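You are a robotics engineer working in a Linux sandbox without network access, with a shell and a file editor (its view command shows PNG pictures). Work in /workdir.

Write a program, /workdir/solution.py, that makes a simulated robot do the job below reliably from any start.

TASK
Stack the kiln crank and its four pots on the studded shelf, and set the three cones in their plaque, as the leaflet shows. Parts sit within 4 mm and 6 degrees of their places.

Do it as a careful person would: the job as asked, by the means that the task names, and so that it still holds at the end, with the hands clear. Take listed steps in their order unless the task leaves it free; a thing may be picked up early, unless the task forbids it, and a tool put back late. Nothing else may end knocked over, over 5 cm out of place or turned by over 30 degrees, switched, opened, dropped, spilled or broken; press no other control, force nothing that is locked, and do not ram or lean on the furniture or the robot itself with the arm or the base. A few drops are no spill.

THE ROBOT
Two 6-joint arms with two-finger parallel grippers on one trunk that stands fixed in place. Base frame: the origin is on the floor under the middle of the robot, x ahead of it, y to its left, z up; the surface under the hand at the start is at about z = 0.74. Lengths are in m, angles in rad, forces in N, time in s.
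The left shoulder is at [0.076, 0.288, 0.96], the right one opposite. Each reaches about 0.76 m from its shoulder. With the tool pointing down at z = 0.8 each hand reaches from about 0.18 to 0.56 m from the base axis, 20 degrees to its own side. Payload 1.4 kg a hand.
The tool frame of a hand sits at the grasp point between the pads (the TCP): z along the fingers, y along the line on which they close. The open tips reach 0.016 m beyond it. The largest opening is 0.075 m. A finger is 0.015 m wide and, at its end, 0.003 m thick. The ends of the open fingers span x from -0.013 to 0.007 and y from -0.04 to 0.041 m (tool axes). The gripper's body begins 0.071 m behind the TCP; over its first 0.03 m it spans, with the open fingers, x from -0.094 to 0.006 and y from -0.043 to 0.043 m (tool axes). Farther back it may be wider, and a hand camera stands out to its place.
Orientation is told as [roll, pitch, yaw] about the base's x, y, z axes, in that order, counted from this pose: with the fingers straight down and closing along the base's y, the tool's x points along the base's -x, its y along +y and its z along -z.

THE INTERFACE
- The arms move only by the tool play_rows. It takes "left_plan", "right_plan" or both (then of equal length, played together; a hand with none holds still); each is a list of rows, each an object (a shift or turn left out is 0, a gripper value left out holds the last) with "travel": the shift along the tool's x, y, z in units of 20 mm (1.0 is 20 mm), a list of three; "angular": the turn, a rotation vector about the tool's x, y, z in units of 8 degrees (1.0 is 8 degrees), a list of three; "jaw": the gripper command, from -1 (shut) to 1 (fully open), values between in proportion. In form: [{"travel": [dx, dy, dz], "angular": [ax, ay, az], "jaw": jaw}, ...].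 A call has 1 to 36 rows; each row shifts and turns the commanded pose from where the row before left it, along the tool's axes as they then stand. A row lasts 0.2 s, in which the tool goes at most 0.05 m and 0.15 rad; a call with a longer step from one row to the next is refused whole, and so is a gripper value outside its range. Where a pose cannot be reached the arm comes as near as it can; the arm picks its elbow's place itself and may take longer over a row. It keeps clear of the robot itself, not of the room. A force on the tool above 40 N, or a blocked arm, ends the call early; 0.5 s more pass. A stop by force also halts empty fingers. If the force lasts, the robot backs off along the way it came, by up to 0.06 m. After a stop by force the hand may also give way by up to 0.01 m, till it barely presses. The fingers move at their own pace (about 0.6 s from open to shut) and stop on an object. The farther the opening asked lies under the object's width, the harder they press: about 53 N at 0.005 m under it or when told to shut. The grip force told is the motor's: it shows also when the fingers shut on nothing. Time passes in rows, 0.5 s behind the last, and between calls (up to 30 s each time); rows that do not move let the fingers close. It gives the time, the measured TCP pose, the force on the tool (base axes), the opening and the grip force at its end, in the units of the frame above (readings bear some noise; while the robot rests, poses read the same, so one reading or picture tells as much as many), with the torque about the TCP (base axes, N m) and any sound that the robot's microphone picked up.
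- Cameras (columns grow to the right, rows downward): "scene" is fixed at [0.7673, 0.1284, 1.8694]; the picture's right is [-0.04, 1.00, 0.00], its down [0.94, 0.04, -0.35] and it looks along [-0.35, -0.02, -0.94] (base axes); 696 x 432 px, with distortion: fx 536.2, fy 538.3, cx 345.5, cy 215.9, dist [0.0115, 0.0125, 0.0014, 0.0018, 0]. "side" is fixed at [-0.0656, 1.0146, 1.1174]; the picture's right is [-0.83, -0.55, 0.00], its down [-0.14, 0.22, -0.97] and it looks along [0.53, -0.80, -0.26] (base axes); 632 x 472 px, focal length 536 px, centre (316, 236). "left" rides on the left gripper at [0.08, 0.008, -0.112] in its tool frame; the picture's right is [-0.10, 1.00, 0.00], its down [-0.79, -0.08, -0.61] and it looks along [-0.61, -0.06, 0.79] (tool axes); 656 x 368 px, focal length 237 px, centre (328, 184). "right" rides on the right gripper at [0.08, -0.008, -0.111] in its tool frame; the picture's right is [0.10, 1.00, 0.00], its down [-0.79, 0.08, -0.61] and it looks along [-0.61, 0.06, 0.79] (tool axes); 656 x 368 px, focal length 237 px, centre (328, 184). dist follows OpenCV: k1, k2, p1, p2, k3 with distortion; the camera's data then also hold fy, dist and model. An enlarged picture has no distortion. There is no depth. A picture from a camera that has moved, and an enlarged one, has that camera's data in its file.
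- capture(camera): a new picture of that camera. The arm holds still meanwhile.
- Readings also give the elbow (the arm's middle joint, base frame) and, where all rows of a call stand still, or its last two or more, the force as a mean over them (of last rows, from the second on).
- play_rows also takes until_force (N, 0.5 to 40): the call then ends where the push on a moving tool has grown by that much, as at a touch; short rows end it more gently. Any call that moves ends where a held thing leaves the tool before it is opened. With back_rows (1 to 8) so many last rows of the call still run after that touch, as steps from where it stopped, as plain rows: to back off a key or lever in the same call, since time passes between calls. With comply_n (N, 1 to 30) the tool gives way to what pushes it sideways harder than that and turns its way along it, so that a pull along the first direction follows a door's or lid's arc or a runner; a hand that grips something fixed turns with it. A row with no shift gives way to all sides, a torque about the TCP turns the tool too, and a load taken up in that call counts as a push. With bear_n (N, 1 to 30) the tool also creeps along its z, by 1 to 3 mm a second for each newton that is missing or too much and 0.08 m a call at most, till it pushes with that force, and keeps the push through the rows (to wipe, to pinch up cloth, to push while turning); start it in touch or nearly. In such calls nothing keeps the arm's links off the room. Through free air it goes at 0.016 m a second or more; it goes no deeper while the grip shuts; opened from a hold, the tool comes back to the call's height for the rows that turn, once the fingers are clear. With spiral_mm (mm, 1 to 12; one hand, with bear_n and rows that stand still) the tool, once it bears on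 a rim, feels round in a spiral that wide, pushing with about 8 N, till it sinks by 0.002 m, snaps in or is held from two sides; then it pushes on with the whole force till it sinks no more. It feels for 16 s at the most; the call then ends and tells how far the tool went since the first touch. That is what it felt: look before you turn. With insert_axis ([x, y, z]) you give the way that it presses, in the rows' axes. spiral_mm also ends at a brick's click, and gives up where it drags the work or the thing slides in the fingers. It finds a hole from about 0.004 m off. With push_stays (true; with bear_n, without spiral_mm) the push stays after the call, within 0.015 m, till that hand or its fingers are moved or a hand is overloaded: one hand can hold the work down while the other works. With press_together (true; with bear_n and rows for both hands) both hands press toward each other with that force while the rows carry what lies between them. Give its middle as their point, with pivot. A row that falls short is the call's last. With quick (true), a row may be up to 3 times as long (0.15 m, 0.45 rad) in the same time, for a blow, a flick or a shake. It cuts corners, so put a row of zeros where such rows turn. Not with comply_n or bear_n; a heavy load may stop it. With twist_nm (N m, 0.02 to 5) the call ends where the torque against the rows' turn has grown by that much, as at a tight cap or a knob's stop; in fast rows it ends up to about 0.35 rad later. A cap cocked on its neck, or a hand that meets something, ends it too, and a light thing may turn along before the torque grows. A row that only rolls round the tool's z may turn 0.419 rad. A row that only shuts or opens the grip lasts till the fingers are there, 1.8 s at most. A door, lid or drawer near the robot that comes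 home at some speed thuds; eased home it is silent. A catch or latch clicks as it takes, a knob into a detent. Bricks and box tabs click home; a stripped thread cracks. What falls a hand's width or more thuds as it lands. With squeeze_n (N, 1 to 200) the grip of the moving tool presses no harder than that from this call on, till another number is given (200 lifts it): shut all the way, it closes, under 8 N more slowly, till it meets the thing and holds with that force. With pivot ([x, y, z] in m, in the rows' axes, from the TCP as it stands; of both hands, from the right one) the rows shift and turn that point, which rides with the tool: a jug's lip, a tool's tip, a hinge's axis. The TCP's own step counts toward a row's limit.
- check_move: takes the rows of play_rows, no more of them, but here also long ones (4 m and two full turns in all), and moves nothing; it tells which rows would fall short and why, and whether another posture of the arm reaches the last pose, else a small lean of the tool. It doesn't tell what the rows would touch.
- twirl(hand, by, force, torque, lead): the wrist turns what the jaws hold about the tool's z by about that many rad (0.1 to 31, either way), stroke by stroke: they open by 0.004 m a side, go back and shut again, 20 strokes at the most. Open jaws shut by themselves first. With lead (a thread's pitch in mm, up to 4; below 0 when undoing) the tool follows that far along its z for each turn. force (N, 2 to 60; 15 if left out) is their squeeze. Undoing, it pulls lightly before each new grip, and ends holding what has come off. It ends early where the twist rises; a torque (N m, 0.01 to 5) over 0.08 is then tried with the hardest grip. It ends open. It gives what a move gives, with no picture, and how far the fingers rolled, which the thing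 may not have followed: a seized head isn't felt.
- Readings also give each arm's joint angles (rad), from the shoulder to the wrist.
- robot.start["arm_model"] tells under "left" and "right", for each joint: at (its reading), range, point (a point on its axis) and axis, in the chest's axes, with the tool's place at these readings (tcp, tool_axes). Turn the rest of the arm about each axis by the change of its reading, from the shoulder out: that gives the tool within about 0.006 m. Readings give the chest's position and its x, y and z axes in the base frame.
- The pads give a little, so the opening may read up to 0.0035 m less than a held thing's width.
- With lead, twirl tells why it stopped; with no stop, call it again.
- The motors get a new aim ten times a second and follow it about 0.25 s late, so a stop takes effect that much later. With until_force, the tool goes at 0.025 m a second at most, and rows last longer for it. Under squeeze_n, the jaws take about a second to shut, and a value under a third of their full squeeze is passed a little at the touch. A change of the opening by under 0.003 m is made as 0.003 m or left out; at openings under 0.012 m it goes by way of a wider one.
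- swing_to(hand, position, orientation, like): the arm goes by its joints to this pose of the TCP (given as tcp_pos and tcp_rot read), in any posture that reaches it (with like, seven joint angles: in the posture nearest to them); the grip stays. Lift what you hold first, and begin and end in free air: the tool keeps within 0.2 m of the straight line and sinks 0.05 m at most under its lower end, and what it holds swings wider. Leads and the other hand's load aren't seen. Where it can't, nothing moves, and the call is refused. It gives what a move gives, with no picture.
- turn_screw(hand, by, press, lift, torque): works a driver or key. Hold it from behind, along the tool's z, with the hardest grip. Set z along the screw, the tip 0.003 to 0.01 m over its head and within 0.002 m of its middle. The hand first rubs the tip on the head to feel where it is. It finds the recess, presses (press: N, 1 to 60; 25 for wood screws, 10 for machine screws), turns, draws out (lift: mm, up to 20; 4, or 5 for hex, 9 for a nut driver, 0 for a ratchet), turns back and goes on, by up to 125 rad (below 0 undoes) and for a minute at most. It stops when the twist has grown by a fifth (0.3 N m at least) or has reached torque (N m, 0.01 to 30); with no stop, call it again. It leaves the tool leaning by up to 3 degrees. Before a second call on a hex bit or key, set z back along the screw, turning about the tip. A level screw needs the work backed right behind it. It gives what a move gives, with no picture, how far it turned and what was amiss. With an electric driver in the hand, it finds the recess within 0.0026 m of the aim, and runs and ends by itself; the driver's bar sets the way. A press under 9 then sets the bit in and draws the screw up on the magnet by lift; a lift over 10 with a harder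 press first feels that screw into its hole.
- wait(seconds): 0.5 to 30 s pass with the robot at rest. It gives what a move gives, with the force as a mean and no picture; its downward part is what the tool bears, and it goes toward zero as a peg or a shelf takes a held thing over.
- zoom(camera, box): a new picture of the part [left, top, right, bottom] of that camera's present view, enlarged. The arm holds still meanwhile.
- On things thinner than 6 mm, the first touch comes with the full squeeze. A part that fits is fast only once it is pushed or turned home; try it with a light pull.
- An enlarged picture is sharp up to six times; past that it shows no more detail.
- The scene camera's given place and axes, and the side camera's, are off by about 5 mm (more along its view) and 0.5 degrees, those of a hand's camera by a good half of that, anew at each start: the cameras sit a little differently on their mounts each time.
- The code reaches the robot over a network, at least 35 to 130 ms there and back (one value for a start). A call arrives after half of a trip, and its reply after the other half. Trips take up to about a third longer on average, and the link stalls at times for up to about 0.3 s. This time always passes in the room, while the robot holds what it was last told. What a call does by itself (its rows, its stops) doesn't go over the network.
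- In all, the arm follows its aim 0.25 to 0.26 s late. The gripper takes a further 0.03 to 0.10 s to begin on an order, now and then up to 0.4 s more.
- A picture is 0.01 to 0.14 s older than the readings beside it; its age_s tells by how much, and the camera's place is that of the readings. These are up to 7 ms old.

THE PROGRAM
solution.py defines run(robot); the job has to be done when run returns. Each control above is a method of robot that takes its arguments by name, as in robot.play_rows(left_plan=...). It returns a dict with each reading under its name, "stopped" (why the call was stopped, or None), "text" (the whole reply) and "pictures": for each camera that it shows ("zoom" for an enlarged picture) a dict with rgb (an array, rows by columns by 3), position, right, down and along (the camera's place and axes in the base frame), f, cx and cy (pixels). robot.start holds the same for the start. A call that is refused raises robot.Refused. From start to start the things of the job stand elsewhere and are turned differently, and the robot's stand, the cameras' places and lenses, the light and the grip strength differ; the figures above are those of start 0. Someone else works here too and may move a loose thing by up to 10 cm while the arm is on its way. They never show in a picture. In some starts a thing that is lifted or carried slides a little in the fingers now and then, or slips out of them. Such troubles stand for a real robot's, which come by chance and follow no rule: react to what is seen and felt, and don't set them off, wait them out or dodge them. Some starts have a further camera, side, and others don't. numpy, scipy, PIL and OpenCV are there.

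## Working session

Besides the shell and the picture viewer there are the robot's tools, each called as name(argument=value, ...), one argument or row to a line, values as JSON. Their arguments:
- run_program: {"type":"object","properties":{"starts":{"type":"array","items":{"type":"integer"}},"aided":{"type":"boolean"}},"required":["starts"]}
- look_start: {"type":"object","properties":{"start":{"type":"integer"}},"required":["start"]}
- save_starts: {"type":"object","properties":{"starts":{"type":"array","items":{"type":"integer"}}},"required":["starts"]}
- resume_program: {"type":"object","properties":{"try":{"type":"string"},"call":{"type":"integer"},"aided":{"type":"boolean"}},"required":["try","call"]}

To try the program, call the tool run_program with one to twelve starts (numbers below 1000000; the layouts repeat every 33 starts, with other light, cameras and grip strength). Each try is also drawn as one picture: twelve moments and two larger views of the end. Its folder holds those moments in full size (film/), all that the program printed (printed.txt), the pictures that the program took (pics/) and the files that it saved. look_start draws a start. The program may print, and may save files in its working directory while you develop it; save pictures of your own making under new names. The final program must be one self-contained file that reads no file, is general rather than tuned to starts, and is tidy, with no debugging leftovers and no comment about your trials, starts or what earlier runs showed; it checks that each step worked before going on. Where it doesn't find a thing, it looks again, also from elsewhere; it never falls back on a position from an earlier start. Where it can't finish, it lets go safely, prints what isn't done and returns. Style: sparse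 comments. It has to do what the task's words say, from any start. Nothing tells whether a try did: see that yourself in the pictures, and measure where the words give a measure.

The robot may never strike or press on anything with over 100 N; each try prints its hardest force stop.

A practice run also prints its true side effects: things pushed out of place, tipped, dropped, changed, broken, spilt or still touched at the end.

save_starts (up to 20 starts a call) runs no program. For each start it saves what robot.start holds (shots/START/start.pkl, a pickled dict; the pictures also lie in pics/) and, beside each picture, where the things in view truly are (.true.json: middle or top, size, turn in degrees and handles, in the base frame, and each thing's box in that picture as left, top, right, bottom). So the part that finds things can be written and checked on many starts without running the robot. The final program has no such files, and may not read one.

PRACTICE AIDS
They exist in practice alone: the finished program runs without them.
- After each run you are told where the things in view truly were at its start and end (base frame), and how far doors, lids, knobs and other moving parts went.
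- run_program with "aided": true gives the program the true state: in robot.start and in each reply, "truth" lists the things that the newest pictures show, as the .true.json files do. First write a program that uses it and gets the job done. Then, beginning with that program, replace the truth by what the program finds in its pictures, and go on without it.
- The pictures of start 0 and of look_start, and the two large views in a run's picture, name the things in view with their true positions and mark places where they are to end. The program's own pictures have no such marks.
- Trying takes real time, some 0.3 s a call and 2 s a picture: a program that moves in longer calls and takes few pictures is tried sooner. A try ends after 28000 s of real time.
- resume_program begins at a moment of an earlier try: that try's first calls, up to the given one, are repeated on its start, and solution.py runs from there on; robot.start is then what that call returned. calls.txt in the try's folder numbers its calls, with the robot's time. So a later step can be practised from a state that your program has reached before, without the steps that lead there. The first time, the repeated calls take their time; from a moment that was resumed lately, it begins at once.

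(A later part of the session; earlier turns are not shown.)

```bash
cd /workdir && cat src/shapes.py src/room.py
```

```text
from kin import *

TABLE = 0.74
PAINT = 0.0013  # the table's coat hides this much of what stands on it
STEP = 0.0006
RING = 0.072
PLATE, SHELF_TOP, PEG = 0.012, 0.016, 0.0201
THIRDS = [math.pi / 2 + k * 2 * math.pi / 3 for k in range(3)]
STUDS = [RING * np.array([math.cos(a), math.sin(a), 0.0]) for a in THIRDS]
FINGER = [(0.0163, -0.0055, 0.0027), (-0.012, -0.029, 0.0075), (-0.058, -0.094, 0.029), (-0.068, -0.094, 0.029)]
FINGER_EDGES = [(0.0052, 0.0027, 0.0163), (0.0056, 0.0075, -0.0117), (0.0055, 0.0236, -0.05), (0.0039, 0.0004, 0.0164),
                (-0.0072, -0.0002, 0.0135), (-0.0434, 0.0015, -0.0288)]


def polygon(r, n, turn=0.0, at=(0.0, 0.0)):
    a = turn + np.arange(n) * 2 * math.pi / n
    return np.c_[np.cos(a), np.sin(a)] * r + np.asarray(at)[:2]


def oblong(hx, hy, at=(0.0, 0.0), turn=0.0):
    corners = np.array([[hx, hy], [-hx, hy], [-hx, -hy], [hx, -hy]])
    return corners @ rz(turn)[:2, :2].T + np.asarray(at)[:2]


def lifted(xy, z):
    return np.c_[xy, np.full(len(xy), z)]


def arc_rows(at, z, r, first=0.0, last=2 * math.pi, ink=0.0):
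    a = np.arange(first, last, STEP / r)
    c, s = np.cos(a), np.sin(a)
    return np.c_[at[0] + r * c, at[1] + r * s, 0 * a + z, -s, c, 0 * a, 0 * a + ink]


class Solid:
    """The convex hull of some points, as planes."""

    def __init__(self, corners):
        self.corners = np.asarray(corners, float)
        planes = ConvexHull(self.corners).equations
        self.planes = planes[np.unique(planes.round(5), axis=0, return_index=True)[1]]
        self.middle = (self.corners.min(0) + self.corners.max(0)) / 2
        self.radius = np.linalg.norm(self.corners - self.middle, axis=1).max()

    def depth(self, pts):
        """Distance outside (a lower bound near corners), negative inside."""
        return (self.planes[:, :3] @ pts.T + self.planes[:, 3:]).max(0)

    def hides(self, eye, pts, grow):
        """Which sight lines from eye to pts pass through the solid."""
        ray = pts - eye
        length = np.linalg.norm(ray, axis=1)
        along = np.clip(ray @ (self.middle - eye) / length ** 2, 0, 1)
        near = np.linalg.norm(eye + along[:, None] * ray - self.middle, axis=1) < self.radius + 0.005
        if near.any():
            start = self.planes[:, :3] @ eye + self.planes[:, 3] - grow
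            rate = ray[near] @ self.planes[:, :3].T
            t = -start / np.where(np.abs(rate) < 1e-12, 1e-12, rate)
            enter = np.maximum(np.where(rate < 0, t, -1e9).max(1), 0)
            leave = np.minimum(np.where(rate >= 0, t, 1e9).min(1), 1)
            near[near] = enter < leave
        return near


class Shape:
    """Edges, turned walls and convex solids of a part, in its own frame (origin under its middle)."""

    def __init__(self):
        self.rows, self.ridges, self.rims, self.walls, self.balls, self.solids = [], [], [], [], [], []

    def line(self, a, b, ink=0.0, trim=0.0):
        a, b = np.asarray(a, float), np.asarray(b, float)
        length, d = np.linalg.norm(b - a), unit(b - a)
        s = np.arange(trim + STEP / 2, length - trim, STEP)[:, None]
        self.rows.append(np.c_[a + s * d, np.tile(d, (len(s), 1)), np.full(len(s), ink)])

    def ridge(self, a, b, planes, shows):
        """An edge that shows only where the faces beside it are turned to the eye in a certain way."""
        self.line(a, b, trim=0.0005)
        self.ridges.append((self.rows.pop(), planes[np.abs(planes @ np.r_[(a + b) / 2, 1]) < 1e-6], shows))

    def outline(self, xy, z, ink=0.0, trim=0.001):
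        pts = lifted(xy, z)
        for a, b in zip(pts, np.roll(pts, -1, 0)):
            self.line(a, b, ink, trim)

    def arc(self, *args, **options):
        self.rows.append(arc_rows(*args, **options))

    def prism(self, xy, z0, z1, top=None):
        self.solids.append(Solid(np.vstack([lifted(xy, z0), lifted(xy if top is None else top, z1)])))

    def turned(self, at, z0, z1, r0, r1):
        self.walls.append((at[0], at[1], z0, z1, r0, r1))
        self.prism(polygon(r0, 14, 0, at), z0, z1, polygon(r1, 14, 0, at))

    def slab(self, hx, hy, height, corner, at=(0.0, 0.0), dip=0.0):
        inner = oblong(hx - corner, hy - corner, at)
        for z in (0.0, height):
            self.outline(oblong(hx, hy, at), z, trim=corner)
        for k, c in enumerate(inner):
            self.arc(c, height, corner, k * math.pi / 2, (k + 1) * math.pi / 2)
            self.walls.append((*c, 0.002, height - 0.002, corner, corner))
        self.prism(np.vstack([polygon(corner, 8, 0, c) for c in inner]), 0, height - dip)

    def peg(self, at, z0, z1, z2, r, tip):
        self.turned(at, z0, z1, r, r)
        self.turned(at, z1, z2, r, tip)
        self.arc(at, z0, r)
        self.arc(at, z2, tip)

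    def done(self):
        self.edges = np.vstack(self.rows)
        self.corners = np.vstack([s.corners for s in self.solids])
        self.height = self.corners[:, 2].max()
        self.radius = np.hypot(*self.corners[:, :2].T).max()
        self.cover = ball_cover(self)
        return self

    def contours(self, eye):
        """Edge samples (point, tangent, ink width), with the outlines of round walls as seen from eye."""
        rows = [self.edges]
        rows += [ridge for ridge, planes, shows in self.ridges if shows(planes @ np.r_[eye, 1] / np.linalg.norm(eye))]
        for inner, outer, z, crest in self.rims:
            for k, r in enumerate(np.linspace(inner, outer, 3)):
                ring = arc_rows((0, 0), z + crest * (k == 1), r)
                tip = (ring[:, :2] @ eye[:2] / r - r) * 2 * crest / (outer - inner)
                bevels = [eye[2] - z + sign * tip > 0.08 * np.linalg.norm(eye) for sign in (-1, 1)]
                rows.append(ring[bevels[0] != bevels[1] if k == 1 else bevels[k // 2]])
        for x, y, z0, z1, r0, r1 in self.walls:
            z = np.arange(z0 + STEP / 2, z1, STEP)
            slope = (r1 - r0) / (z1 - z0)
            r = r0 + slope * (z - z0)
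            c = (r0 + slope * (eye[2] - z0)) / max(math.hypot(eye[0] - x, eye[1] - y), 1e-6)
            for sign in (1, -1) if abs(c) < 1 else ():
                a = math.atan2(eye[1] - y, eye[0] - x) + sign * math.acos(c)
                d = unit(np.array([slope * math.cos(a), slope * math.sin(a), 1.0]))
                rows.append(np.c_[x + r * math.cos(a), y + r * math.sin(a), z, np.tile(d, (len(z), 1)), 0 * z])
        for z, r, squash, z0, z1 in self.balls:
            scale = np.array([r, r, r * squash])
            e = (eye - z * UP) / scale
            u = unit(np.cross(e, [0.3, 0.2, 0.1]))
            v = unit(np.cross(e, u))
            a = np.arange(0, 2 * math.pi, STEP / r)[:, None]
            pts = (e / (e @ e) + math.sqrt(1 - 1 / (e @ e)) * (np.cos(a) * u + np.sin(a) * v)) * scale + z * UP
            tan = (np.cos(a) * v - np.sin(a) * u) * scale / r
            rows.append(np.c_[pts, tan, 0 * a][(pts[:, 2] > z0) & (pts[:, 2] < z1)])
        return np.vstack(rows)


def make_shelf(hx=0.0999, hy=0.113, shift=-0.0228, top=0.016, circle=0.0314, ring=RING, place=-0.1025, px=0.0496, py=0.0183,
               r=0.0055, tip=0.003, z1=0.0037, z2=0.008):
    s = Shape()
    s.slab(hx, hy, top, 0.008, (0, shift))
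    s.arc((0, 0), top, circle, ink=0.001)
    s.outline(oblong(px, py, (0, place)), top, ink=0.001, trim=0.002)
    for at in STUDS:
        s.peg(at * ring / RING, top, top + z1, top + z2, r, tip)
    return s.done()


def make_pillar(body, r=0.0124, peg=0.0055, tip=0.003, z1=0.016, z2=PEG):
    s = Shape()
    s.turned((0, 0), 0, body, r, r)
    s.arc((0, 0), 0, r)
    s.arc((0, 0), body, r)
    s.peg((0, 0), body, body + z1, body + z2, peg, tip)
    return s.done()


def make_pot(height, r, inner, foot, heel, crest):
    s = Shape()
    s.turned((0, 0), 0, heel, foot, r)
    s.turned((0, 0), heel, height, r, r)
    s.arc((0, 0), 0, foot)
    s.rims.append((inner, r, height, crest))
    return s.done()


def make_bowl(height=0.0412, r=0.0277, middle=0.0232, squash=1.05, mouth=0.0192, foot=0.0165):
    s = Shape()
    s.balls.append((middle, r, squash, 0.002, height - 0.001))
    s.arc((0, 0), 0, foot)
    s.arc((0, 0), height, mouth)
    levels = np.linspace(0, height - 0.001, 6)
    radii = r * np.sqrt(np.clip(1 - ((levels - middle) / (r * squash)) ** 2, 0.1, 1))
    s.solids.append(Solid(np.vstack([lifted(polygon(a, 12), z) for z, a in zip(levels, radii)])))
    return s.done()


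def make_setter(top=PLATE, hub=0.0309, half=0.0111, eye=0.0154, hole=0.0067, ring=RING):
    s = Shape()
    s.prism(polygon(hub, 20), 0, top)
    gap, neck = math.asin(half / hub) + 0.04, math.asin(half / eye) + 0.08
    for a, at in zip(THIRDS, STUDS):
        at = at * ring / RING
        s.prism(oblong(ring / 2, half, at / 2, a), 0, top)
        s.prism(polygon(eye, 14, 0, at), 0, top)
        s.arc(at, top, hole)
        for z in (0, top):
            s.arc((0, 0), z, hub, a + gap, a + 2 * math.pi / 3 - gap)
            s.arc(at, z, eye, a - math.pi + neck, a + math.pi - neck)
            for y in (half, -half):
                s.line(rz(a) @ [hub, y, z], rz(a) @ [ring - 0.0115, y, z])
    return s.done()


def make_holder(hx, hy, top, pitch, socket, label=None, shift=0.002, rim=0.0024, dip=0.0012, corner=0.004):
    s = Shape()
    s.slab(hx, hy, top, corner, dip=dip)
    for x in (-pitch, 0, pitch):
        low, high = (lifted(polygon(r, 3, -math.pi / 2, (x, shift)), z) for r, z in ((socket, top - dip), (socket + rim, top)))
        bevels = Solid(np.vstack([low, high])).planes
        bevels = bevels[np.abs(bevels[:, 2]) < 0.99]
        for k in range(3):
            s.ridge(low[k - 1], low[k], bevels, lambda facing: facing[0] < -0.15)
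            s.ridge(high[k - 1], high[k], bevels, lambda facing: facing[0] >= -0.15)
        if label:
            corners = np.insert(oblong(*label[:2], (x, label[2])), 1, -hy - 0.0003, axis=1)
            for k in range(4):
                s.line(corners[k - 1], corners[k], trim=0.0005)
    return s.done()


def make_cone(height=0.06, foot=0.00866, tip=0.00375):
    s = Shape()
    low, high = polygon(foot, 3, -math.pi / 2), polygon(tip, 3, -math.pi / 2)
    s.prism(low, 0, height, high)
    s.outline(low, 0)
    s.outline(high, height, trim=0.0005)
    for a, b in zip(lifted(low, 0), lifted(high, height)):
        s.ridge(a, b, s.solids[0].planes, lambda facing: facing.min() < 0 < facing.max() or facing.min() > 0.3)
    return s.done()


def finger_corners(width, side, rows):
    return np.array([(x, side * (width / 2 + t), z) for x, t, z in rows])


def make_finger_edges(width):
    s = Shape()
    for side in (-1, 1):
        c = finger_corners(width, side, FINGER_EDGES)
        for a, b in ((0, 1), (1, 2), (3, 4), (4, 5)):
            s.line(c[a], c[b], trim=0.002)
        s.line(c[0], c[3], trim=0.0006)
    s.edges = np.vstack(s.rows)
    return s


def make_gripper(width):
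    s = Shape()
    for side in (-1, 1):
        levels = [finger_corners(width, side, [(x, t, z) for x in (far, 0.0056) for t in (0, thick)])
                  for z, far, thick in FINGER]
        s.solids += [Solid(np.vstack(levels[:2])), Solid(np.vstack(levels[1:]))]
    s.prism(oblong(0.05, 0.046, (-0.044, 0)), -0.09, -0.062)
    return s


def ball_cover(shape):
    """Small balls over a part, in its own frame."""
    pts = np.vstack([s.corners * [1, 1, k] + s.middle * UP * (1 - k) for s in shape.solids for k in (1, 0.33)])
    pts = np.vstack([pts, shape.edges[::20, :3]])
    pts = pts[np.unique(np.round(pts / [0.01, 0.01, 0.004]), axis=0, return_index=True)[1]]
    return np.c_[pts, np.full(len(pts), 0.001)]


class Body:
    """A shape at a pose in the room."""

    def __init__(self, kind, shape, p, R=None):
        self.kind, self.shape = kind, shape
        self.p, self.R = np.array(p, float), np.eye(3) if R is None else np.array(R, float)
        self.doubt, self.slack = np.zeros(6), 0.0035

    @property
    def yaw(self):
        return math.atan2(self.R[1, 0], self.R[0, 0])

    @property
    def lean(self):
        return math.acos(min(self.R[2, 2], 1.0))

    def at(self, local):
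        return np.asarray(local) @ self.R.T + self.p

    def local(self, pts):
        return (np.asarray(pts) - self.p) @ self.R

    def copy(self, p=None, R=None):
        return Body(self.kind, self.shape, self.p if p is None else p, self.R if R is None else R)


SHAPES = {
    'shelf': make_shelf(), 'setter': make_setter(), 'tall': make_pillar(0.07), 'short': make_pillar(0.04),
    'blue': make_pot(0.0562, 0.0269, 0.0227, 0.025, 0.0034, 0.001), 'pink': make_pot(0.0302, 0.028, 0.0238, 0.0254, 0.0028, 0.001),
    'yellow': make_bowl(),
    'plaque': make_holder(0.045, 0.0151, 0.0159, 0.028, 0.01005, (0.0108, 0.0033, 0.0085)), 'rack': make_holder(0.055, 0.02, 0.0158, 0.036, 0.0106),
    'red': make_cone(),
}
SHAPES.update(green=SHAPES['pink'], teal=SHAPES['red'], purple=SHAPES['red'])
from find import *
from arm import *
import heapq

NO_MARGIN = 0.02


def block(xs, ys, zs):
    return np.array([(x, y, z) for x in xs for y in ys for z in zs], float)


# What stands round the work, from the table's near right corner.
FURNITURE = [
    block((0.03, 0.4), (-0.8, -0.05), (0.3, 1.09)),
    block((0.35, 1.0), (-0.8, -0.035), (0.3, 1.2)),
    block((0.412, 0.7), (0.08, 0.57), (0.7, 1.035)),
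    np.array([(x, y, z) for y in (0.52, 1.02) for x, z in ((0.375, 0.7), (0.55, 1.025), (0.8, 1.025), (0.8, 0.7))]),
    block((0.3, 1.0), (1.1, 1.8), (0.3, 0.92)),
]
TRUNK = [block((-0.15, 0.168), (-0.44, 0.44), (0.76, 0.866)), block((-0.08, 0.03), (-0.05, 0.05), (0.8, 1.8))]


class Room:
    """What is known of the table, and the ways of an arm through it."""

    def __init__(self, corner):
        self.bodies = []
        self.furnish(corner, np.zeros(3))

    def furnish(self, corner, stand):
        self.corner = np.array(corner)
        self.area = np.c_[self.corner, self.corner + BENCH]
        self.fixed = [Solid(f + np.r_[self.corner, 0]) for f in FURNITURE] + [Solid(f + stand) for f in TRUNK]

    def all(self, *kinds):
        return [b for b in self.bodies if b.kind in kinds]

    def one(self, kind):
        return next(iter(self.all(kind)), None)

    def on_table(self, pts, border):
        return ((pts[..., :2] > self.area[:, 0] + border) & (pts[..., :2] < self.area[:, 1] - border)).all(-1)

    def gaps(self, balls, skip=(), other=None):
        """For sets of balls (set, ball, 4), the gap to each obstacle near by, as rows."""
        flat, rows = balls.reshape(-1, 4).astype(np.float32), []
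        pts, radii = flat[:, :3], flat[:, 3]
        low, high = (np.ascontiguousarray(pts.T) + s * (radii + NO_MARGIN) for s in (-1, 1))

        def near(a, b):
            return np.flatnonzero(((low < b[:, None].astype(np.float32)) & (high > a[:, None].astype(np.float32))).all(0))

        def add(found, gap):
            row = np.full(len(flat), NO_MARGIN, np.float32)
            row[found] = gap - radii[found]
            rows.append(row.reshape(len(balls), -1).min(1))

        for solid in self.fixed:
            found = near(solid.corners.min(0), solid.corners.max(0))
            add(found, solid.depth(pts[found]))
        for body in self.bodies:
            corners = body.at(body.shape.corners)
            found = near(corners.min(0), corners.max(0)) if body not in skip else ()
            if len(found):
                local = body.local(pts[found])
                add(found, np.min([s.depth(local) for s in body.shape.solids], 0))
        if other is not None:
            theirs = other.balls(other.q[None], OPEN)[1][0]
            theirs = theirs[theirs[:, 3] > 0.012]
            found = near(theirs[:, :3].min(0) - 0.08, theirs[:, :3].max(0) + 0.08)
            add(found, (cdist(pts[found], theirs[:, :3]) - theirs[:, 3]).min(1) - 0.025)
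        return np.array(rows)

    def sweep_gaps(self, arm, path, width, other):
        """Tool places and least gaps along joint waypoints, with what the arm holds."""
        pts, balls = arm.balls(np.array(path), width, loaded=True)
        gap = self.gaps(balls, [arm.held], other).min(0)
        gap = np.minimum(gap, (balls[..., 2] - balls[..., 3]).min(1) - TABLE)
        return pts, np.minimum(gap, own_gap(arm.hand, balls))

    def route(self, arm, goal, other, width, margin=0.015):
        """Joint waypoints from where the arm stands to a goal, kept over the table when it carries something."""
        nodes = [arm.q, goal] + arm.detours(arm.q) + arm.detours(goal) + arm.havens()
        at, gap = self.sweep_gaps(arm, nodes, width, other)
        ends = np.minimum(gap[:2], margin) - 0.002
        carried = arm.held is not None
        border = min(0.0, *((p[:2] - self.corner).min() - 0.01 for p in at[:2]))

        def length(i, j):
            high = max(at[i, 2], at[j, 2]) - max(at[0, 2], at[1, 2])
            return np.linalg.norm(at[i] - at[j]) + 0.1 * np.linalg.norm(nodes[i] - nodes[j]) + 0.03 + carried * max(high, 0)

        def free(i, j):
            n = 2 + int(max(np.linalg.norm(at[i] - at[j]) / 0.01, np.abs(nodes[i] - nodes[j]).max() / 0.05))
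            pts, gaps = self.sweep_gaps(arm, np.linspace(nodes[i], nodes[j], n), width, other)
            need = (ends + 0.2 * cdist(pts, at[:2])).min(1)
            return (gaps >= np.minimum(need, margin)).all() and (not carried or self.on_table(pts, border).all())

        usable = [0, 1] + [k for k in range(2, len(nodes)) if gap[k] > ends.min()]
        queue, done = [(0.0, 0.0, [0])], set()
        while queue:
            _, cost, way = heapq.heappop(queue)
            if way[-1] in done or (len(way) > 1 and not free(*way[-2:])):
                continue
            if way[-1] == 1:
                return [nodes[k] for k in way[1:]]
            done.add(way[-1])
            for k in set(usable) - done:
                step = cost + length(way[-1], k)
                heapq.heappush(queue, (step + (length(k, 1) if k != 1 else 0), step, way + [k]))
        return None
```

```bash
cd /workdir && cat src/vision.py src/find.py
```

```text
from shapes import *
import copy


def lookup(image, uv):
    """Bilinear values of an image at an array of pixel places."""
    flat = uv.reshape(-1, 2).astype(np.float32)
    count = len(flat)
    if count == 0:
        return np.zeros(uv.shape[:-1] + image.shape[2:], np.float32)
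    flat = np.vstack([flat, np.zeros((-count % 1024, 2), np.float32)]).reshape(-1, 1024, 2)
    out = cv2.remap(image, flat, None, cv2.INTER_LINEAR, borderMode=cv2.BORDER_REPLICATE)
    return out.reshape((-1,) + image.shape[2:])[:count].reshape(uv.shape[:-1] + image.shape[2:])


class Eye:
    """A camera pose; R holds the picture's right, down and along as columns."""

    def __init__(self, p, R):
        self.p, self.R = np.array(p, float), np.array(R, float)


def eye_of(picture):
    u, _, vt = np.linalg.svd(np.c_[picture['right'], picture['down'], picture['along']])
    return Eye(picture['position'], u @ vt)


def lens_of(picture):
    """Focal length, centre and size, in pixels."""
    return float(picture['f']), np.array([picture['cx'], picture['cy']]), np.array(picture['rgb'].shape[1::-1])


class View:
    """One undistorted picture, taken from an eye."""

    def __init__(self, picture, eye):
        self.eye, self.f = eye, float(picture['f'])
        self.centre = np.array([picture['cx'], picture['cy']]) - 0.5
        self.rgb = np.ascontiguousarray(picture['rgb'][:, :, :3]).astype(np.float32)
        self.size = np.array(self.rgb.shape[1::-1])
        self.lab = cv2.cvtColor(cv2.GaussianBlur(self.rgb, (0, 0), 0.8) / 255, cv2.COLOR_RGB2Lab)
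        self.maps = {}

    def pixels(self, c):
        scale = self.f / np.maximum(c[..., 2], 1e-3)
        return np.stack([self.centre[k] + scale * c[..., k] for k in (0, 1)], -1)

    def project(self, pts):
        return self.pixels((np.asarray(pts) - self.eye.p) @ self.eye.R)

    def inside(self, uv, border=3):
        u, v, (right, bottom) = uv[..., 0], uv[..., 1], self.size - 1 - border
        return (u > border) & (v > border) & (u < right) & (v < bottom)

    def around(self, pts, border):
        """The part of the picture that shows these points, or None."""
        uv = self.project(pts)
        x0, y0 = np.clip(uv.min(0) - border, 0, self.size).astype(int)
        x1, y1 = np.clip(uv.max(0) + border, 0, self.size).astype(int)
        if min(x1 - x0, y1 - y0) < 12:
            return None
        part = copy.copy(self)
        part.lab, tint = (np.ascontiguousarray(a[y0:y1, x0:x1]) for a in (self.lab, self.tint()))
        part.centre, part.size, part.maps = self.centre - [x0, y0], np.array([x1 - x0, y1 - y0]), {'tint': tint}
        return part

    def tint(self):
        """Log colour ratios and brightness, against the table's."""
        if 'tint' not in self.maps:
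            c = np.log(cv2.GaussianBlur(self.rgb, (0, 0), 0.8) + 12)
            tint = np.dstack([c[..., 0] - c[..., 1], c[..., 2] - c[..., 1], c[..., 1]])
            table, some = np.float32([-0.28, 0.17, 5.1]), tint[::4, ::4].reshape(-1, 3)
            for reach in (0.16, 0.08):
                near = some[(np.abs(some - table) < [reach, reach, 0.6]).all(1)]
                table = np.median(near, 0) if len(near) > 0.02 * len(some) else table
            self.maps['tint'] = tint - table
        return self.maps['tint']

    def edge_map(self, spread):
        """Edge strength in eight directions, stacked downward and smeared by some pixels."""
        spread = max(1, int(round(spread)))
        if spread not in self.maps:
            gx, gy = (cv2.Sobel(self.lab, cv2.CV_32F, *d, scale=0.125) for d in ((1, 0), (0, 1)))
            xx, yy, xy = (np.einsum('ijk,ijk->ij', a, b) for a, b in ((gx, gx), (gy, gy), (gx, gy)))
            size, norm = (xx + yy) / (xx + yy + 9), np.hypot(2 * xy, xx - yy) + 1e-6
            cos, sin = (xx - yy) / norm / 2, xy / norm
            disc = cv2.getStructuringElement(cv2.MORPH_ELLIPSE, (2 * (spread // 2) + 1,) * 2)
            layers = [np.square(0.5 + cos * math.cos(a) + sin * math.sin(a)) for a in np.arange(8) * math.pi / 4]
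            layers = np.array([cv2.GaussianBlur(cv2.dilate(size * a * a * a, disc), (0, 0), 0.6 * spread) for a in layers], np.float32)
            self.maps[spread] = np.vstack(layers - 0.7 * layers.mean(0))
        return self.maps[spread]


def hidden(eye, pts, blockers):
    """Which points lie behind a body; the gripper's solids count a little larger than they are."""
    out = np.zeros(len(pts), bool)
    for b in blockers:
        e, local = b.local(eye.p), b.local(pts)
        grow = 0.001 if b.kind == 'gripper' else -0.00025
        for solid in b.shape.solids:
            out |= solid.hides(e, local, grow)
    return out


class Trace:
    """The edge samples of one body that one view should show."""

    def __init__(self, view, body, blockers, gap=4.0):
        self.view, self.body = view, body
        rows = body.shape.contours(body.local(view.eye.p))
        self.pts, self.tan, self.ink = rows[:, :3], rows[:, 3:6], rows[:, 6]
        self.pts += np.clip(TABLE + PAINT - body.at(self.pts)[:, 2:], 0, PAINT) * body.R[2]
        uv, _, depth, stretch = self.image()
        walked = np.floor(np.cumsum(np.minimum(stretch * STEP / gap, 1)))
        self.keep(view.inside(uv) & (depth > 0.06) & (np.diff(walked, prepend=-1) > 0))
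        if len(self.pts):
            self.keep(~hidden(view.eye, body.at(self.pts), [body] + [b for b in blockers if b is not body]))

    def keep(self, mask):
        self.pts, self.tan, self.ink = self.pts[mask], self.tan[mask], self.ink[mask]

    def image(self):
        """Pixels, edge normals, depths and pixels per metre along the edge."""
        v = self.view
        c = (self.body.at(self.pts) - v.eye.p) @ v.eye.R
        t = self.tan @ self.body.R.T @ v.eye.R
        z = np.maximum(c[:, 2:], 1e-3)
        d = v.f * (t[:, :2] - c[:, :2] * t[:, 2:] / z) / z
        stretch = np.linalg.norm(d, axis=1) + 1e-9
        return v.pixels(c), np.c_[-d[:, 1], d[:, 0]] / stretch[:, None], c[:, 2], stretch

    def match(self, reach):
        """Looks along each normal for the best edge (or ink line) within reach pixels."""
        uv, n, depth, _ = self.image()
        reach = int(math.ceil(reach))
        t = np.arange(-reach - 1, reach + 2.0)
        side = np.array([-1.5, 0, 1.5])[None, None, :, None] * np.c_[n[:, 1], -n[:, 0]][:, None, None]
        line = uv[:, None, None] + t[None, :, None, None] * n[:, None, None] + side
        half = np.where(self.ink > 0, self.ink * self.view.f / depth * 0.5 + 1.5, 0.75)
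        off = half[:, None, None, None] * n[:, None, None]
        a, b = (lookup(self.view.lab, line + s * off).mean(2) for s in (1, -1))
        g = np.linalg.norm(a - b, axis=2) / 1.5
        inked = self.ink > 0
        if inked.any():
            mid = lookup(self.view.lab, line[inked]).mean(2)
            g[inked] = np.maximum((a[inked] + b[inked])[..., 0] / 2 - mid[..., 0], 0) / 2
        lo, mid, hi = g[:, :-2], g[:, 1:-1], g[:, 2:]
        worth = (mid >= lo) * (mid > hi) * mid / (mid + 4) * np.exp(-(t[1:-1] / reach) ** 2 * 1.2)
        k = worth.argmax(1)
        lo, mid, hi, worth = (x[np.arange(len(k)), k] for x in (lo, mid, hi, worth))
        shift = t[1:-1][k] + np.clip(0.5 * (lo - hi) / np.minimum(lo - 2 * mid + hi, -1e-6), -0.5, 0.5)
        self.found, self.normal = uv + shift[:, None] * n, n
        self.weight = (worth > 0) * mid ** 2 / (mid ** 2 + 4)

    def misses(self):
        return ((self.found - self.view.project(self.body.at(self.pts))) * self.normal).sum(1)

    def slopes(self, about):
        """Change of each sample along its normal, in pixels, for a shift of the body and a turn about a point."""
        v, world = self.view, self.body.at(self.pts)
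        c = (world - v.eye.p) @ v.eye.R
        g = np.c_[self.normal, -(self.normal * c[:, :2]).sum(1) / c[:, 2]] * (v.f / c[:, 2:]) @ v.eye.R.T
        return np.c_[g, np.cross(world - about, g)], c[:, 2]


def doubt_of(shift=0.0, lift=0.0, lean=0.0, turn=0.0):
    return np.array([shift, shift, lift, lean, lean, turn])


def spread_of(doubt):
    """A square root of a pose covariance, with a column for each freedom."""
    return np.diag(doubt)[:, doubt > 0]


class Fit:
    """Moves an eye and some loose bodies, each within its spread, till their edges lie on the pictures' edges."""

    def __init__(self, views, bodies, loose, eye_spread, blockers=(), riders=(), gap=4.0):
        self.views, self.bodies, self.eye, self.gap = views, list(bodies), views[0].eye, gap
        self.blockers, self.riders = list(bodies) + list(blockers), list(riders)
        self.slots, count = {}, 0
        for thing, spread in {self.eye: eye_spread, **loose}.items():
            self.slots[thing] = (slice(count, count + spread.shape[1]), spread)
            count += spread.shape[1]
        self.x = np.zeros(count)
        self.home = {t: (t.p.copy(), t.R.copy()) for t in list(self.slots) + self.riders}
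        self.trace()

    def trace(self):
        traces = (Trace(v, b, self.blockers, self.gap) for v in self.views for b in self.bodies)
        self.traces = [t for t in traces if len(t.pts)]

    def twist(self, thing):
        if thing not in self.slots:
            return np.zeros(6)
        part, spread = self.slots[thing]
        return spread @ self.x[part]

    def place(self):
        for thing, (p, R) in self.home.items():
            d = self.twist(thing)
            thing.p, thing.R = p + d[:3], exp(d[3:]) @ R
        p, R = self.home[self.eye]
        turn = self.eye.R @ R.T
        for b in self.riders:
            b.p, b.R = self.eye.p + turn @ (b.p - p), turn @ b.R

    def undo(self):
        self.x[:] = 0
        self.place()

    def scores(self, thing, twists, spread):
        """How well the edges would lie after each of many twists of the eye or of one body."""
        chosen = [b for b in self.bodies if b not in self.riders] if thing is self.eye else [thing]
        turns, score, count = Rotation.from_rotvec(twists[:, 3:]).as_matrix(), np.zeros(len(twists)), 1e-6
        traces = [t for t in self.traces if t.body in chosen]
        skip = 1 + sum(len(t.pts) for t in traces) * len(twists) // 3000000
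        if thing is self.eye:
            M = (turns @ self.eye.R).swapaxes(1, 2)
            M = np.dstack([M, -M @ twists[:, :3, None]])
        else:
            M = np.dstack([self.eye.R.T @ turns, (thing.p - self.eye.p + twists[:, :3]) @ self.eye.R])
        for t in traces:
            v, n, pts = t.view, t.image()[1][::skip], t.body.at(t.pts[::skip]) - thing.p
            pts = np.c_[pts, np.ones(len(pts))].T.astype(np.float32)
            x, y, z = (M[:, k].astype(np.float32) @ pts for k in range(3))
            z = v.f / np.maximum(z, 1e-3)
            x, y = x * z + float(v.centre[0]), y * z + float(v.centre[1])
            x[(y < 1) | (y > int(v.size[1]) - 2)] = -9
            y += (np.round(np.arctan2(n[:, 1], n[:, 0]) * 8 / math.pi) % 8 * v.size[1]).astype(np.float32)
            score += cv2.remap(v.edge_map(spread * (v.f / self.views[0].f) ** 0.8), x, y, cv2.INTER_LINEAR).sum(1)
            count += len(n)
        return score / count

    def sweep(self, thing, twists, spread):
        """Takes the likeliest of many twists."""
        part, factor = self.slots[thing]
        steps = twists @ np.linalg.pinv(factor).T
        self.x[part] += steps[np.argmax(self.scores(thing, twists, spread) - 0.002 * ((steps + self.x[part]) ** 2).sum(1))]
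        self.place()
        self.trace()

    def anchor(self, body, p, R):
        """Counts a body's spread from another pose than the one it has."""
        part, spread = self.slots[body]
        self.home[body], self.x[part] = (p, R), np.linalg.pinv(spread) @ np.r_[body.p - p, log(body.R @ R.T)]

    def leap(self, body, twists, gain=0.08, spread=None):
        """Moves a body beyond its spread by the best of some twists, if it fits clearly better there."""
        d = twists[self.scores(body, twists, 2).argmax()]
        if spread is None and np.abs(d / doubt_of(0.002, 0.002, 0.07, 0.07)).max() < 1:
            return False
        x, (p, R), slot, before = self.x.copy(), self.home[body], self.slots[body], self.support([body])[0]
        d, self.x[slot[0]] = d + self.twist(body), 0
        self.home[body], self.slots[body] = (p + d[:3], exp(d[3:]) @ R), slot if spread is None else (slot[0], spread)
        share, count = self.again((5, 3, 2)).support([body])
        if share >= max(before + gain, 0.5) and count >= 20:
            return True
        self.x, self.home[body], self.slots[body] = x, (p, R), slot
        self.again((3, 2))
        return False

    def again(self, reaches):
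        self.place()
        self.trace()
        return self.settle(reaches)

    def without(self, bodies):
        """Settles anew with no regard to some bodies."""
        everything = self.bodies, self.blockers
        self.bodies, self.blockers = ([b for b in some if b not in bodies] for some in everything)
        self.again((5, 3, 2))
        self.bodies, self.blockers = everything
        self.trace()

    def settle(self, reaches=(6, 4, 3, 2)):
        self.info = np.eye(len(self.x))
        for i, reach in enumerate(reaches):
            if i == len(reaches) - 2:
                self.trace()
            for t in self.traces:
                t.match(reach)
            for cut in (1.0, 0.6, 0.4):
                self.info, pull = np.eye(len(self.x)), -self.x
                for t in self.traces:
                    J = np.zeros((len(t.pts), len(self.x)))
                    slopes, depth = t.slopes(self.eye.p)
                    if t.body not in self.riders:
                        part, spread = self.slots[self.eye]
                        J[:, part] = -slopes @ spread
                    if t.body in self.slots:
                        part, spread = self.slots[t.body]
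                        J[:, part] = t.slopes(t.body.p)[0] @ spread
                    r = t.misses()
                    w = t.weight / (1 + (r / (cut * reach)) ** 2) ** 2 / (1.5 + (0.0005 * t.view.f / depth) ** 2)
                    self.info += J.T @ (w[:, None] * J)
                    pull = pull + J.T @ (w * r)
                self.x = self.x + np.linalg.solve(self.info, pull)
                self.place()
        return self

    def covariance(self, thing):
        part, spread = self.slots[thing]
        return spread @ np.linalg.inv(self.info)[part, part] @ spread.T

    def support(self, bodies=None):
        """The share of the edge samples that lie on a clear edge, and their number."""
        good, count = 0.0, 0
        for t in self.traces:
            if bodies is None or t.body in bodies:
                t.match(3)
                slack = 0.9 + 0.0002 * t.view.f / t.image()[2]
                good += (t.weight * (np.abs(t.misses()) < slack)).sum()
                count += len(t.pts)
        return good / max(count, 1), count


def grid(*axes):
    """All combinations of six (half range, step) pairs, as twists."""
    ticks = [np.arange(-round(a[0] / a[1]), round(a[0] / a[1]) + 1) * a[1] if a else np.zeros(1) for a in axes]
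    return np.stack(np.meshgrid(*ticks, indexing='ij'), -1).reshape(-1, len(axes))
from vision import *

# Log red/green, log blue/green and log green, all against the table's: middles and spreads.
TINTS = {
    'shelf': ((0.28, -0.26, 0.25), (0.06, 0.07, 0.3)),
    'setter': ((0.41, -0.49, 0.1), (0.06, 0.09, 0.35)),
    'plaque': ((0.33, -0.38, 0.1), (0.06, 0.08, 0.35)),
    'rack': ((0.35, -0.43, 0.15), (0.06, 0.09, 0.35)),
    'blue': ((0.135, -0.09, 0.1), (0.045, 0.06, 0.3)),
    'green': ((0.16, -0.32, -0.12), (0.045, 0.08, 0.45)),
    'pink': ((0.37, -0.19, -0.08), (0.07, 0.05, 0.45)),
    'yellow': ((0.29, -0.42, 0.08), (0.055, 0.11, 0.42)),
    'short': ((0.3, -0.33, -0.65), (0.07, 0.11, 0.55)),
    'tall': ((0.74, -0.87, -0.8), (0.13, 0.3, 0.55)),
    'red': ((1.15, -0.65, -1.1), (0.3, 0.25, 0.7)),
    'teal': ((-0.55, -0.3, -0.7), (0.35, 0.2, 0.7)),
    'purple': ((0.7, 0.25, -1.1), (0.3, 0.25, 0.7)),
}
COUNTS = {'shelf': 1, 'setter': 3, 'rack': 1, 'plaque': 1, 'pink': 1, 'green': 1, 'yellow': 1, 'blue': 1, 'tall': 3,
          'short': 6}
BENCH = np.array([0.42, 1.08])
POTS, PILLARS, CONES = ('blue', 'pink', 'green', 'yellow'), ('tall', 'short'), ('red', 'teal', 'purple')
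PERIODS = {'shelf': 2 * math.pi, 'rack': 2 * math.pi, 'plaque': 2 * math.pi, 'setter': 2 * math.pi / 3,
           **dict.fromkeys(CONES, 2 * math.pi / 3)}
PROBES = {
    'shelf': lifted(np.vstack([[0, 0], oblong(0.09, 0.103, (0, -0.022)), polygon(0.09, 8, 0, (0, -0.022))]), 0.016),
    'setter': lifted(np.vstack([[0, 0]] + [polygon(r, 3, THIRDS[0]) for r in (0.04, 0.058, 0.083)]
                               + [polygon(0.022, 3, -THIRDS[0])]), PLATE),
    'plaque': lifted(np.vstack([oblong(0.014, 0.009), oblong(0.04, 0.01)]), 0.0159),
    'rack': lifted(np.vstack([oblong(0.018, 0.015), oblong(0.05, 0.015), oblong(0.05, 0.005)]), 0.0158),
    'blue': np.vstack([lifted(polygon(0.0248, 7, 100 * z), z) for z in (0.056, 0.052)]),
    **dict.fromkeys(('pink', 'green'), np.vstack([lifted(polygon(0.0258, 7, 75 * z), z) for z in (0.024, 0.018)])),
    'yellow': lifted(polygon(0.025, 12), 0.032),
    'tall': np.vstack([lifted(polygon(0.008, 3, 20 * z), z) for z in (0.008, 0.035, 0.066)] + [[0, 0, 0.085]]),
    'short': np.vstack([lifted(polygon(0.008, 3, 30 * z), z) for z in (0.008, 0.022, 0.036)] + [[0, 0, 0.055]]),
    **dict.fromkeys(CONES, np.outer([0.02, 0.028, 0.036, 0.044, 0.052], UP)),
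}


def likeness(view, kind, pts):
    """How much the picture has the colour of this kind at these points."""
    uv = view.project(pts)
    tint = lookup(view.tint(), uv)
    far = sum(((tint[..., k] - middle) / spread) ** 2 for k, (middle, spread) in enumerate(zip(*TINTS[kind])))
    return np.exp(-0.35 * far) * view.inside(uv, 0)


def spots_in(area, step):
    xs, ys = (np.arange(a, b, step) for a, b in area)
    return np.stack(np.meshgrid(xs, ys, indexing='ij'), -1).reshape(-1, 2)


def find_corner(view):
    """The table's near right corner, from where its blue begins and ends."""
    step = 0.002
    xs, ys = np.arange(0.05, 0.8, step), np.arange(-0.7, 1.0, step)
    uv = view.project(np.stack(np.broadcast_arrays(xs[:, None], ys[None], TABLE), -1))
    tint = lookup(view.tint(), uv)
    top = np.where(view.inside(uv, 0), np.clip((tint[..., 1] - tint[..., 0] + 0.3) / 0.15, 0, 1), np.nan)

    def rises(field):
        change = np.nan_to_num(field[8:] - field[:-8]).mean(1)
        return np.convolve(change, np.hanning(9), 'same')

    near = xs[4 + rises(top[xs < 0.5][:, (ys > -0.3) & (ys < 0.7)]).argmax()]
    across, width = rises(top[(xs > near) & (xs < near + BENCH[0])].T), round(BENCH[1] / step)
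    return np.array([near, ys[4 + (across[:-width] - across[width:]).argmax()]])


def proposals(view, kind, area, rest, count):
    """The likeliest places and turns by colour alone; rest is the part's pose on a level at the origin."""
    period = PERIODS.get(kind, 0) if rest.R[2, 2] > 0.9 else 2 * math.pi
    probes, size = rest.at(PROBES[kind]), SHAPES[kind].radius
    step = 0.0025 if size < 0.04 else 0.005
    spots = lifted(spots_in(area, step), 0.0)
    if period:
        hub = probes.mean(0) * UP + lifted(polygon(0.012, 4), 0.0) * (size > 0.04)
        spots = spots[likeness(view, kind, spots[:, None] + hub).max(1) > 0.2]
    yaws = np.arange(0, period, 0.13) if period else [0.0]
    scores = np.array([likeness(view, kind, spots[:, None] + probes @ rz(a).T).mean(1) for a in yaws])
    best, turn, found = scores.max(0), scores.argmax(0), []
    while len(found) < count and len(best) and best.max() > 0.25:
        k = best.argmax()
        found.append(rest.copy(spots[k] + rz(yaws[turn[k]]) @ rest.p, rz(yaws[turn[k]]) @ rest.R))
        best[np.linalg.norm(spots - spots[k], axis=1) < max(0.6 * size, 0.012)] = 0
    return found


def standing_doubt(body, shift, turn):
    """The doubt of a body that rests on a level; an upright round one has no turn."""
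    return doubt_of(shift, turn=turn * (body.kind in PERIODS or body.lean > 0.4))


def judge(view, body, others, span=0.008, swing=0.12):
    """Fits a body that rests on a level to one view; returns how well its edges and colour agree."""
    pixel = np.linalg.norm(body.p - view.eye.p) / view.f
    view = view.around(body.at(body.shape.corners), 12 + 1.5 * span / pixel)
    if view is None:
        return 0.0
    doubt = standing_doubt(body, 0.01, 0.05 + swing)
    fit = Fit([view], [body], {body: spread_of(doubt)}, spread_of(doubt_of()), others, gap=max(2.0, 0.002 / pixel, 0.04 * body.shape.radius / pixel))
    if not fit.traces:
        return 0.0
    step = max(0.0015, pixel)
    turn = (swing, min(0.12, step / body.shape.radius)) if doubt[5] else 0
    fit.sweep(body, grid((span, step), (span, step), 0, 0, 0, turn), min(step / pixel, 6))
    share, count = fit.settle((5, 3, 2)).support()
    tint = np.sort(likeness(view, body.kind, body.at(PROBES[body.kind])))
    return share * count / (count + 4) * min(1.0, 0.3 + 1.4 * tint[len(tint) // 4:].mean())


def overlap(a, b):
    """Whether two bodies would stand in each other."""
    def enters(one, other):
        pts = other.local(one.at(np.vstack([PROBES[one.kind], [0, 0, 0.005]])))
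        return min(s.depth(pts).min() for s in other.shape.solids) < -0.002

    return enters(a, b) or enters(b, a)


def search(view, kind, area, others, count=1, rest=None):
    """Sightings of a kind in an area, best first, as (score, body)."""
    rest = rest or Body(kind, SHAPES[kind], TABLE * UP)
    found = []
    for body in proposals(view, kind, area, rest, 2 * count + 4):
        if any(overlap(body, b) for b in others if b.kind in PROBES):
            continue
        options = [body]
        if kind in ('shelf', 'rack', 'plaque') or rest.R[2, 2] < 0.9:
            middle = body.at((0, -0.0222 * (kind == 'shelf'), body.shape.height / 2))
            for a in (1, 2, 3) if kind == 'shelf' else (2,):
                turn = rz(a * math.pi / 2)
                options.append(body.copy(middle + turn @ (body.p - middle), turn @ body.R))
        span = 0.018 if kind == 'shelf' else 0.008
        found.append(max(((judge(view, b, others, span), b) for b in options), key=lambda f: f[0]))
    kept = []
    for score, body in sorted(found, key=lambda f: -f[0]):
        if not any(overlap(body, b) for b in others + [b for _, b in kept] if b.kind in PROBES):
            kept.append((score, body))
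    return kept
```

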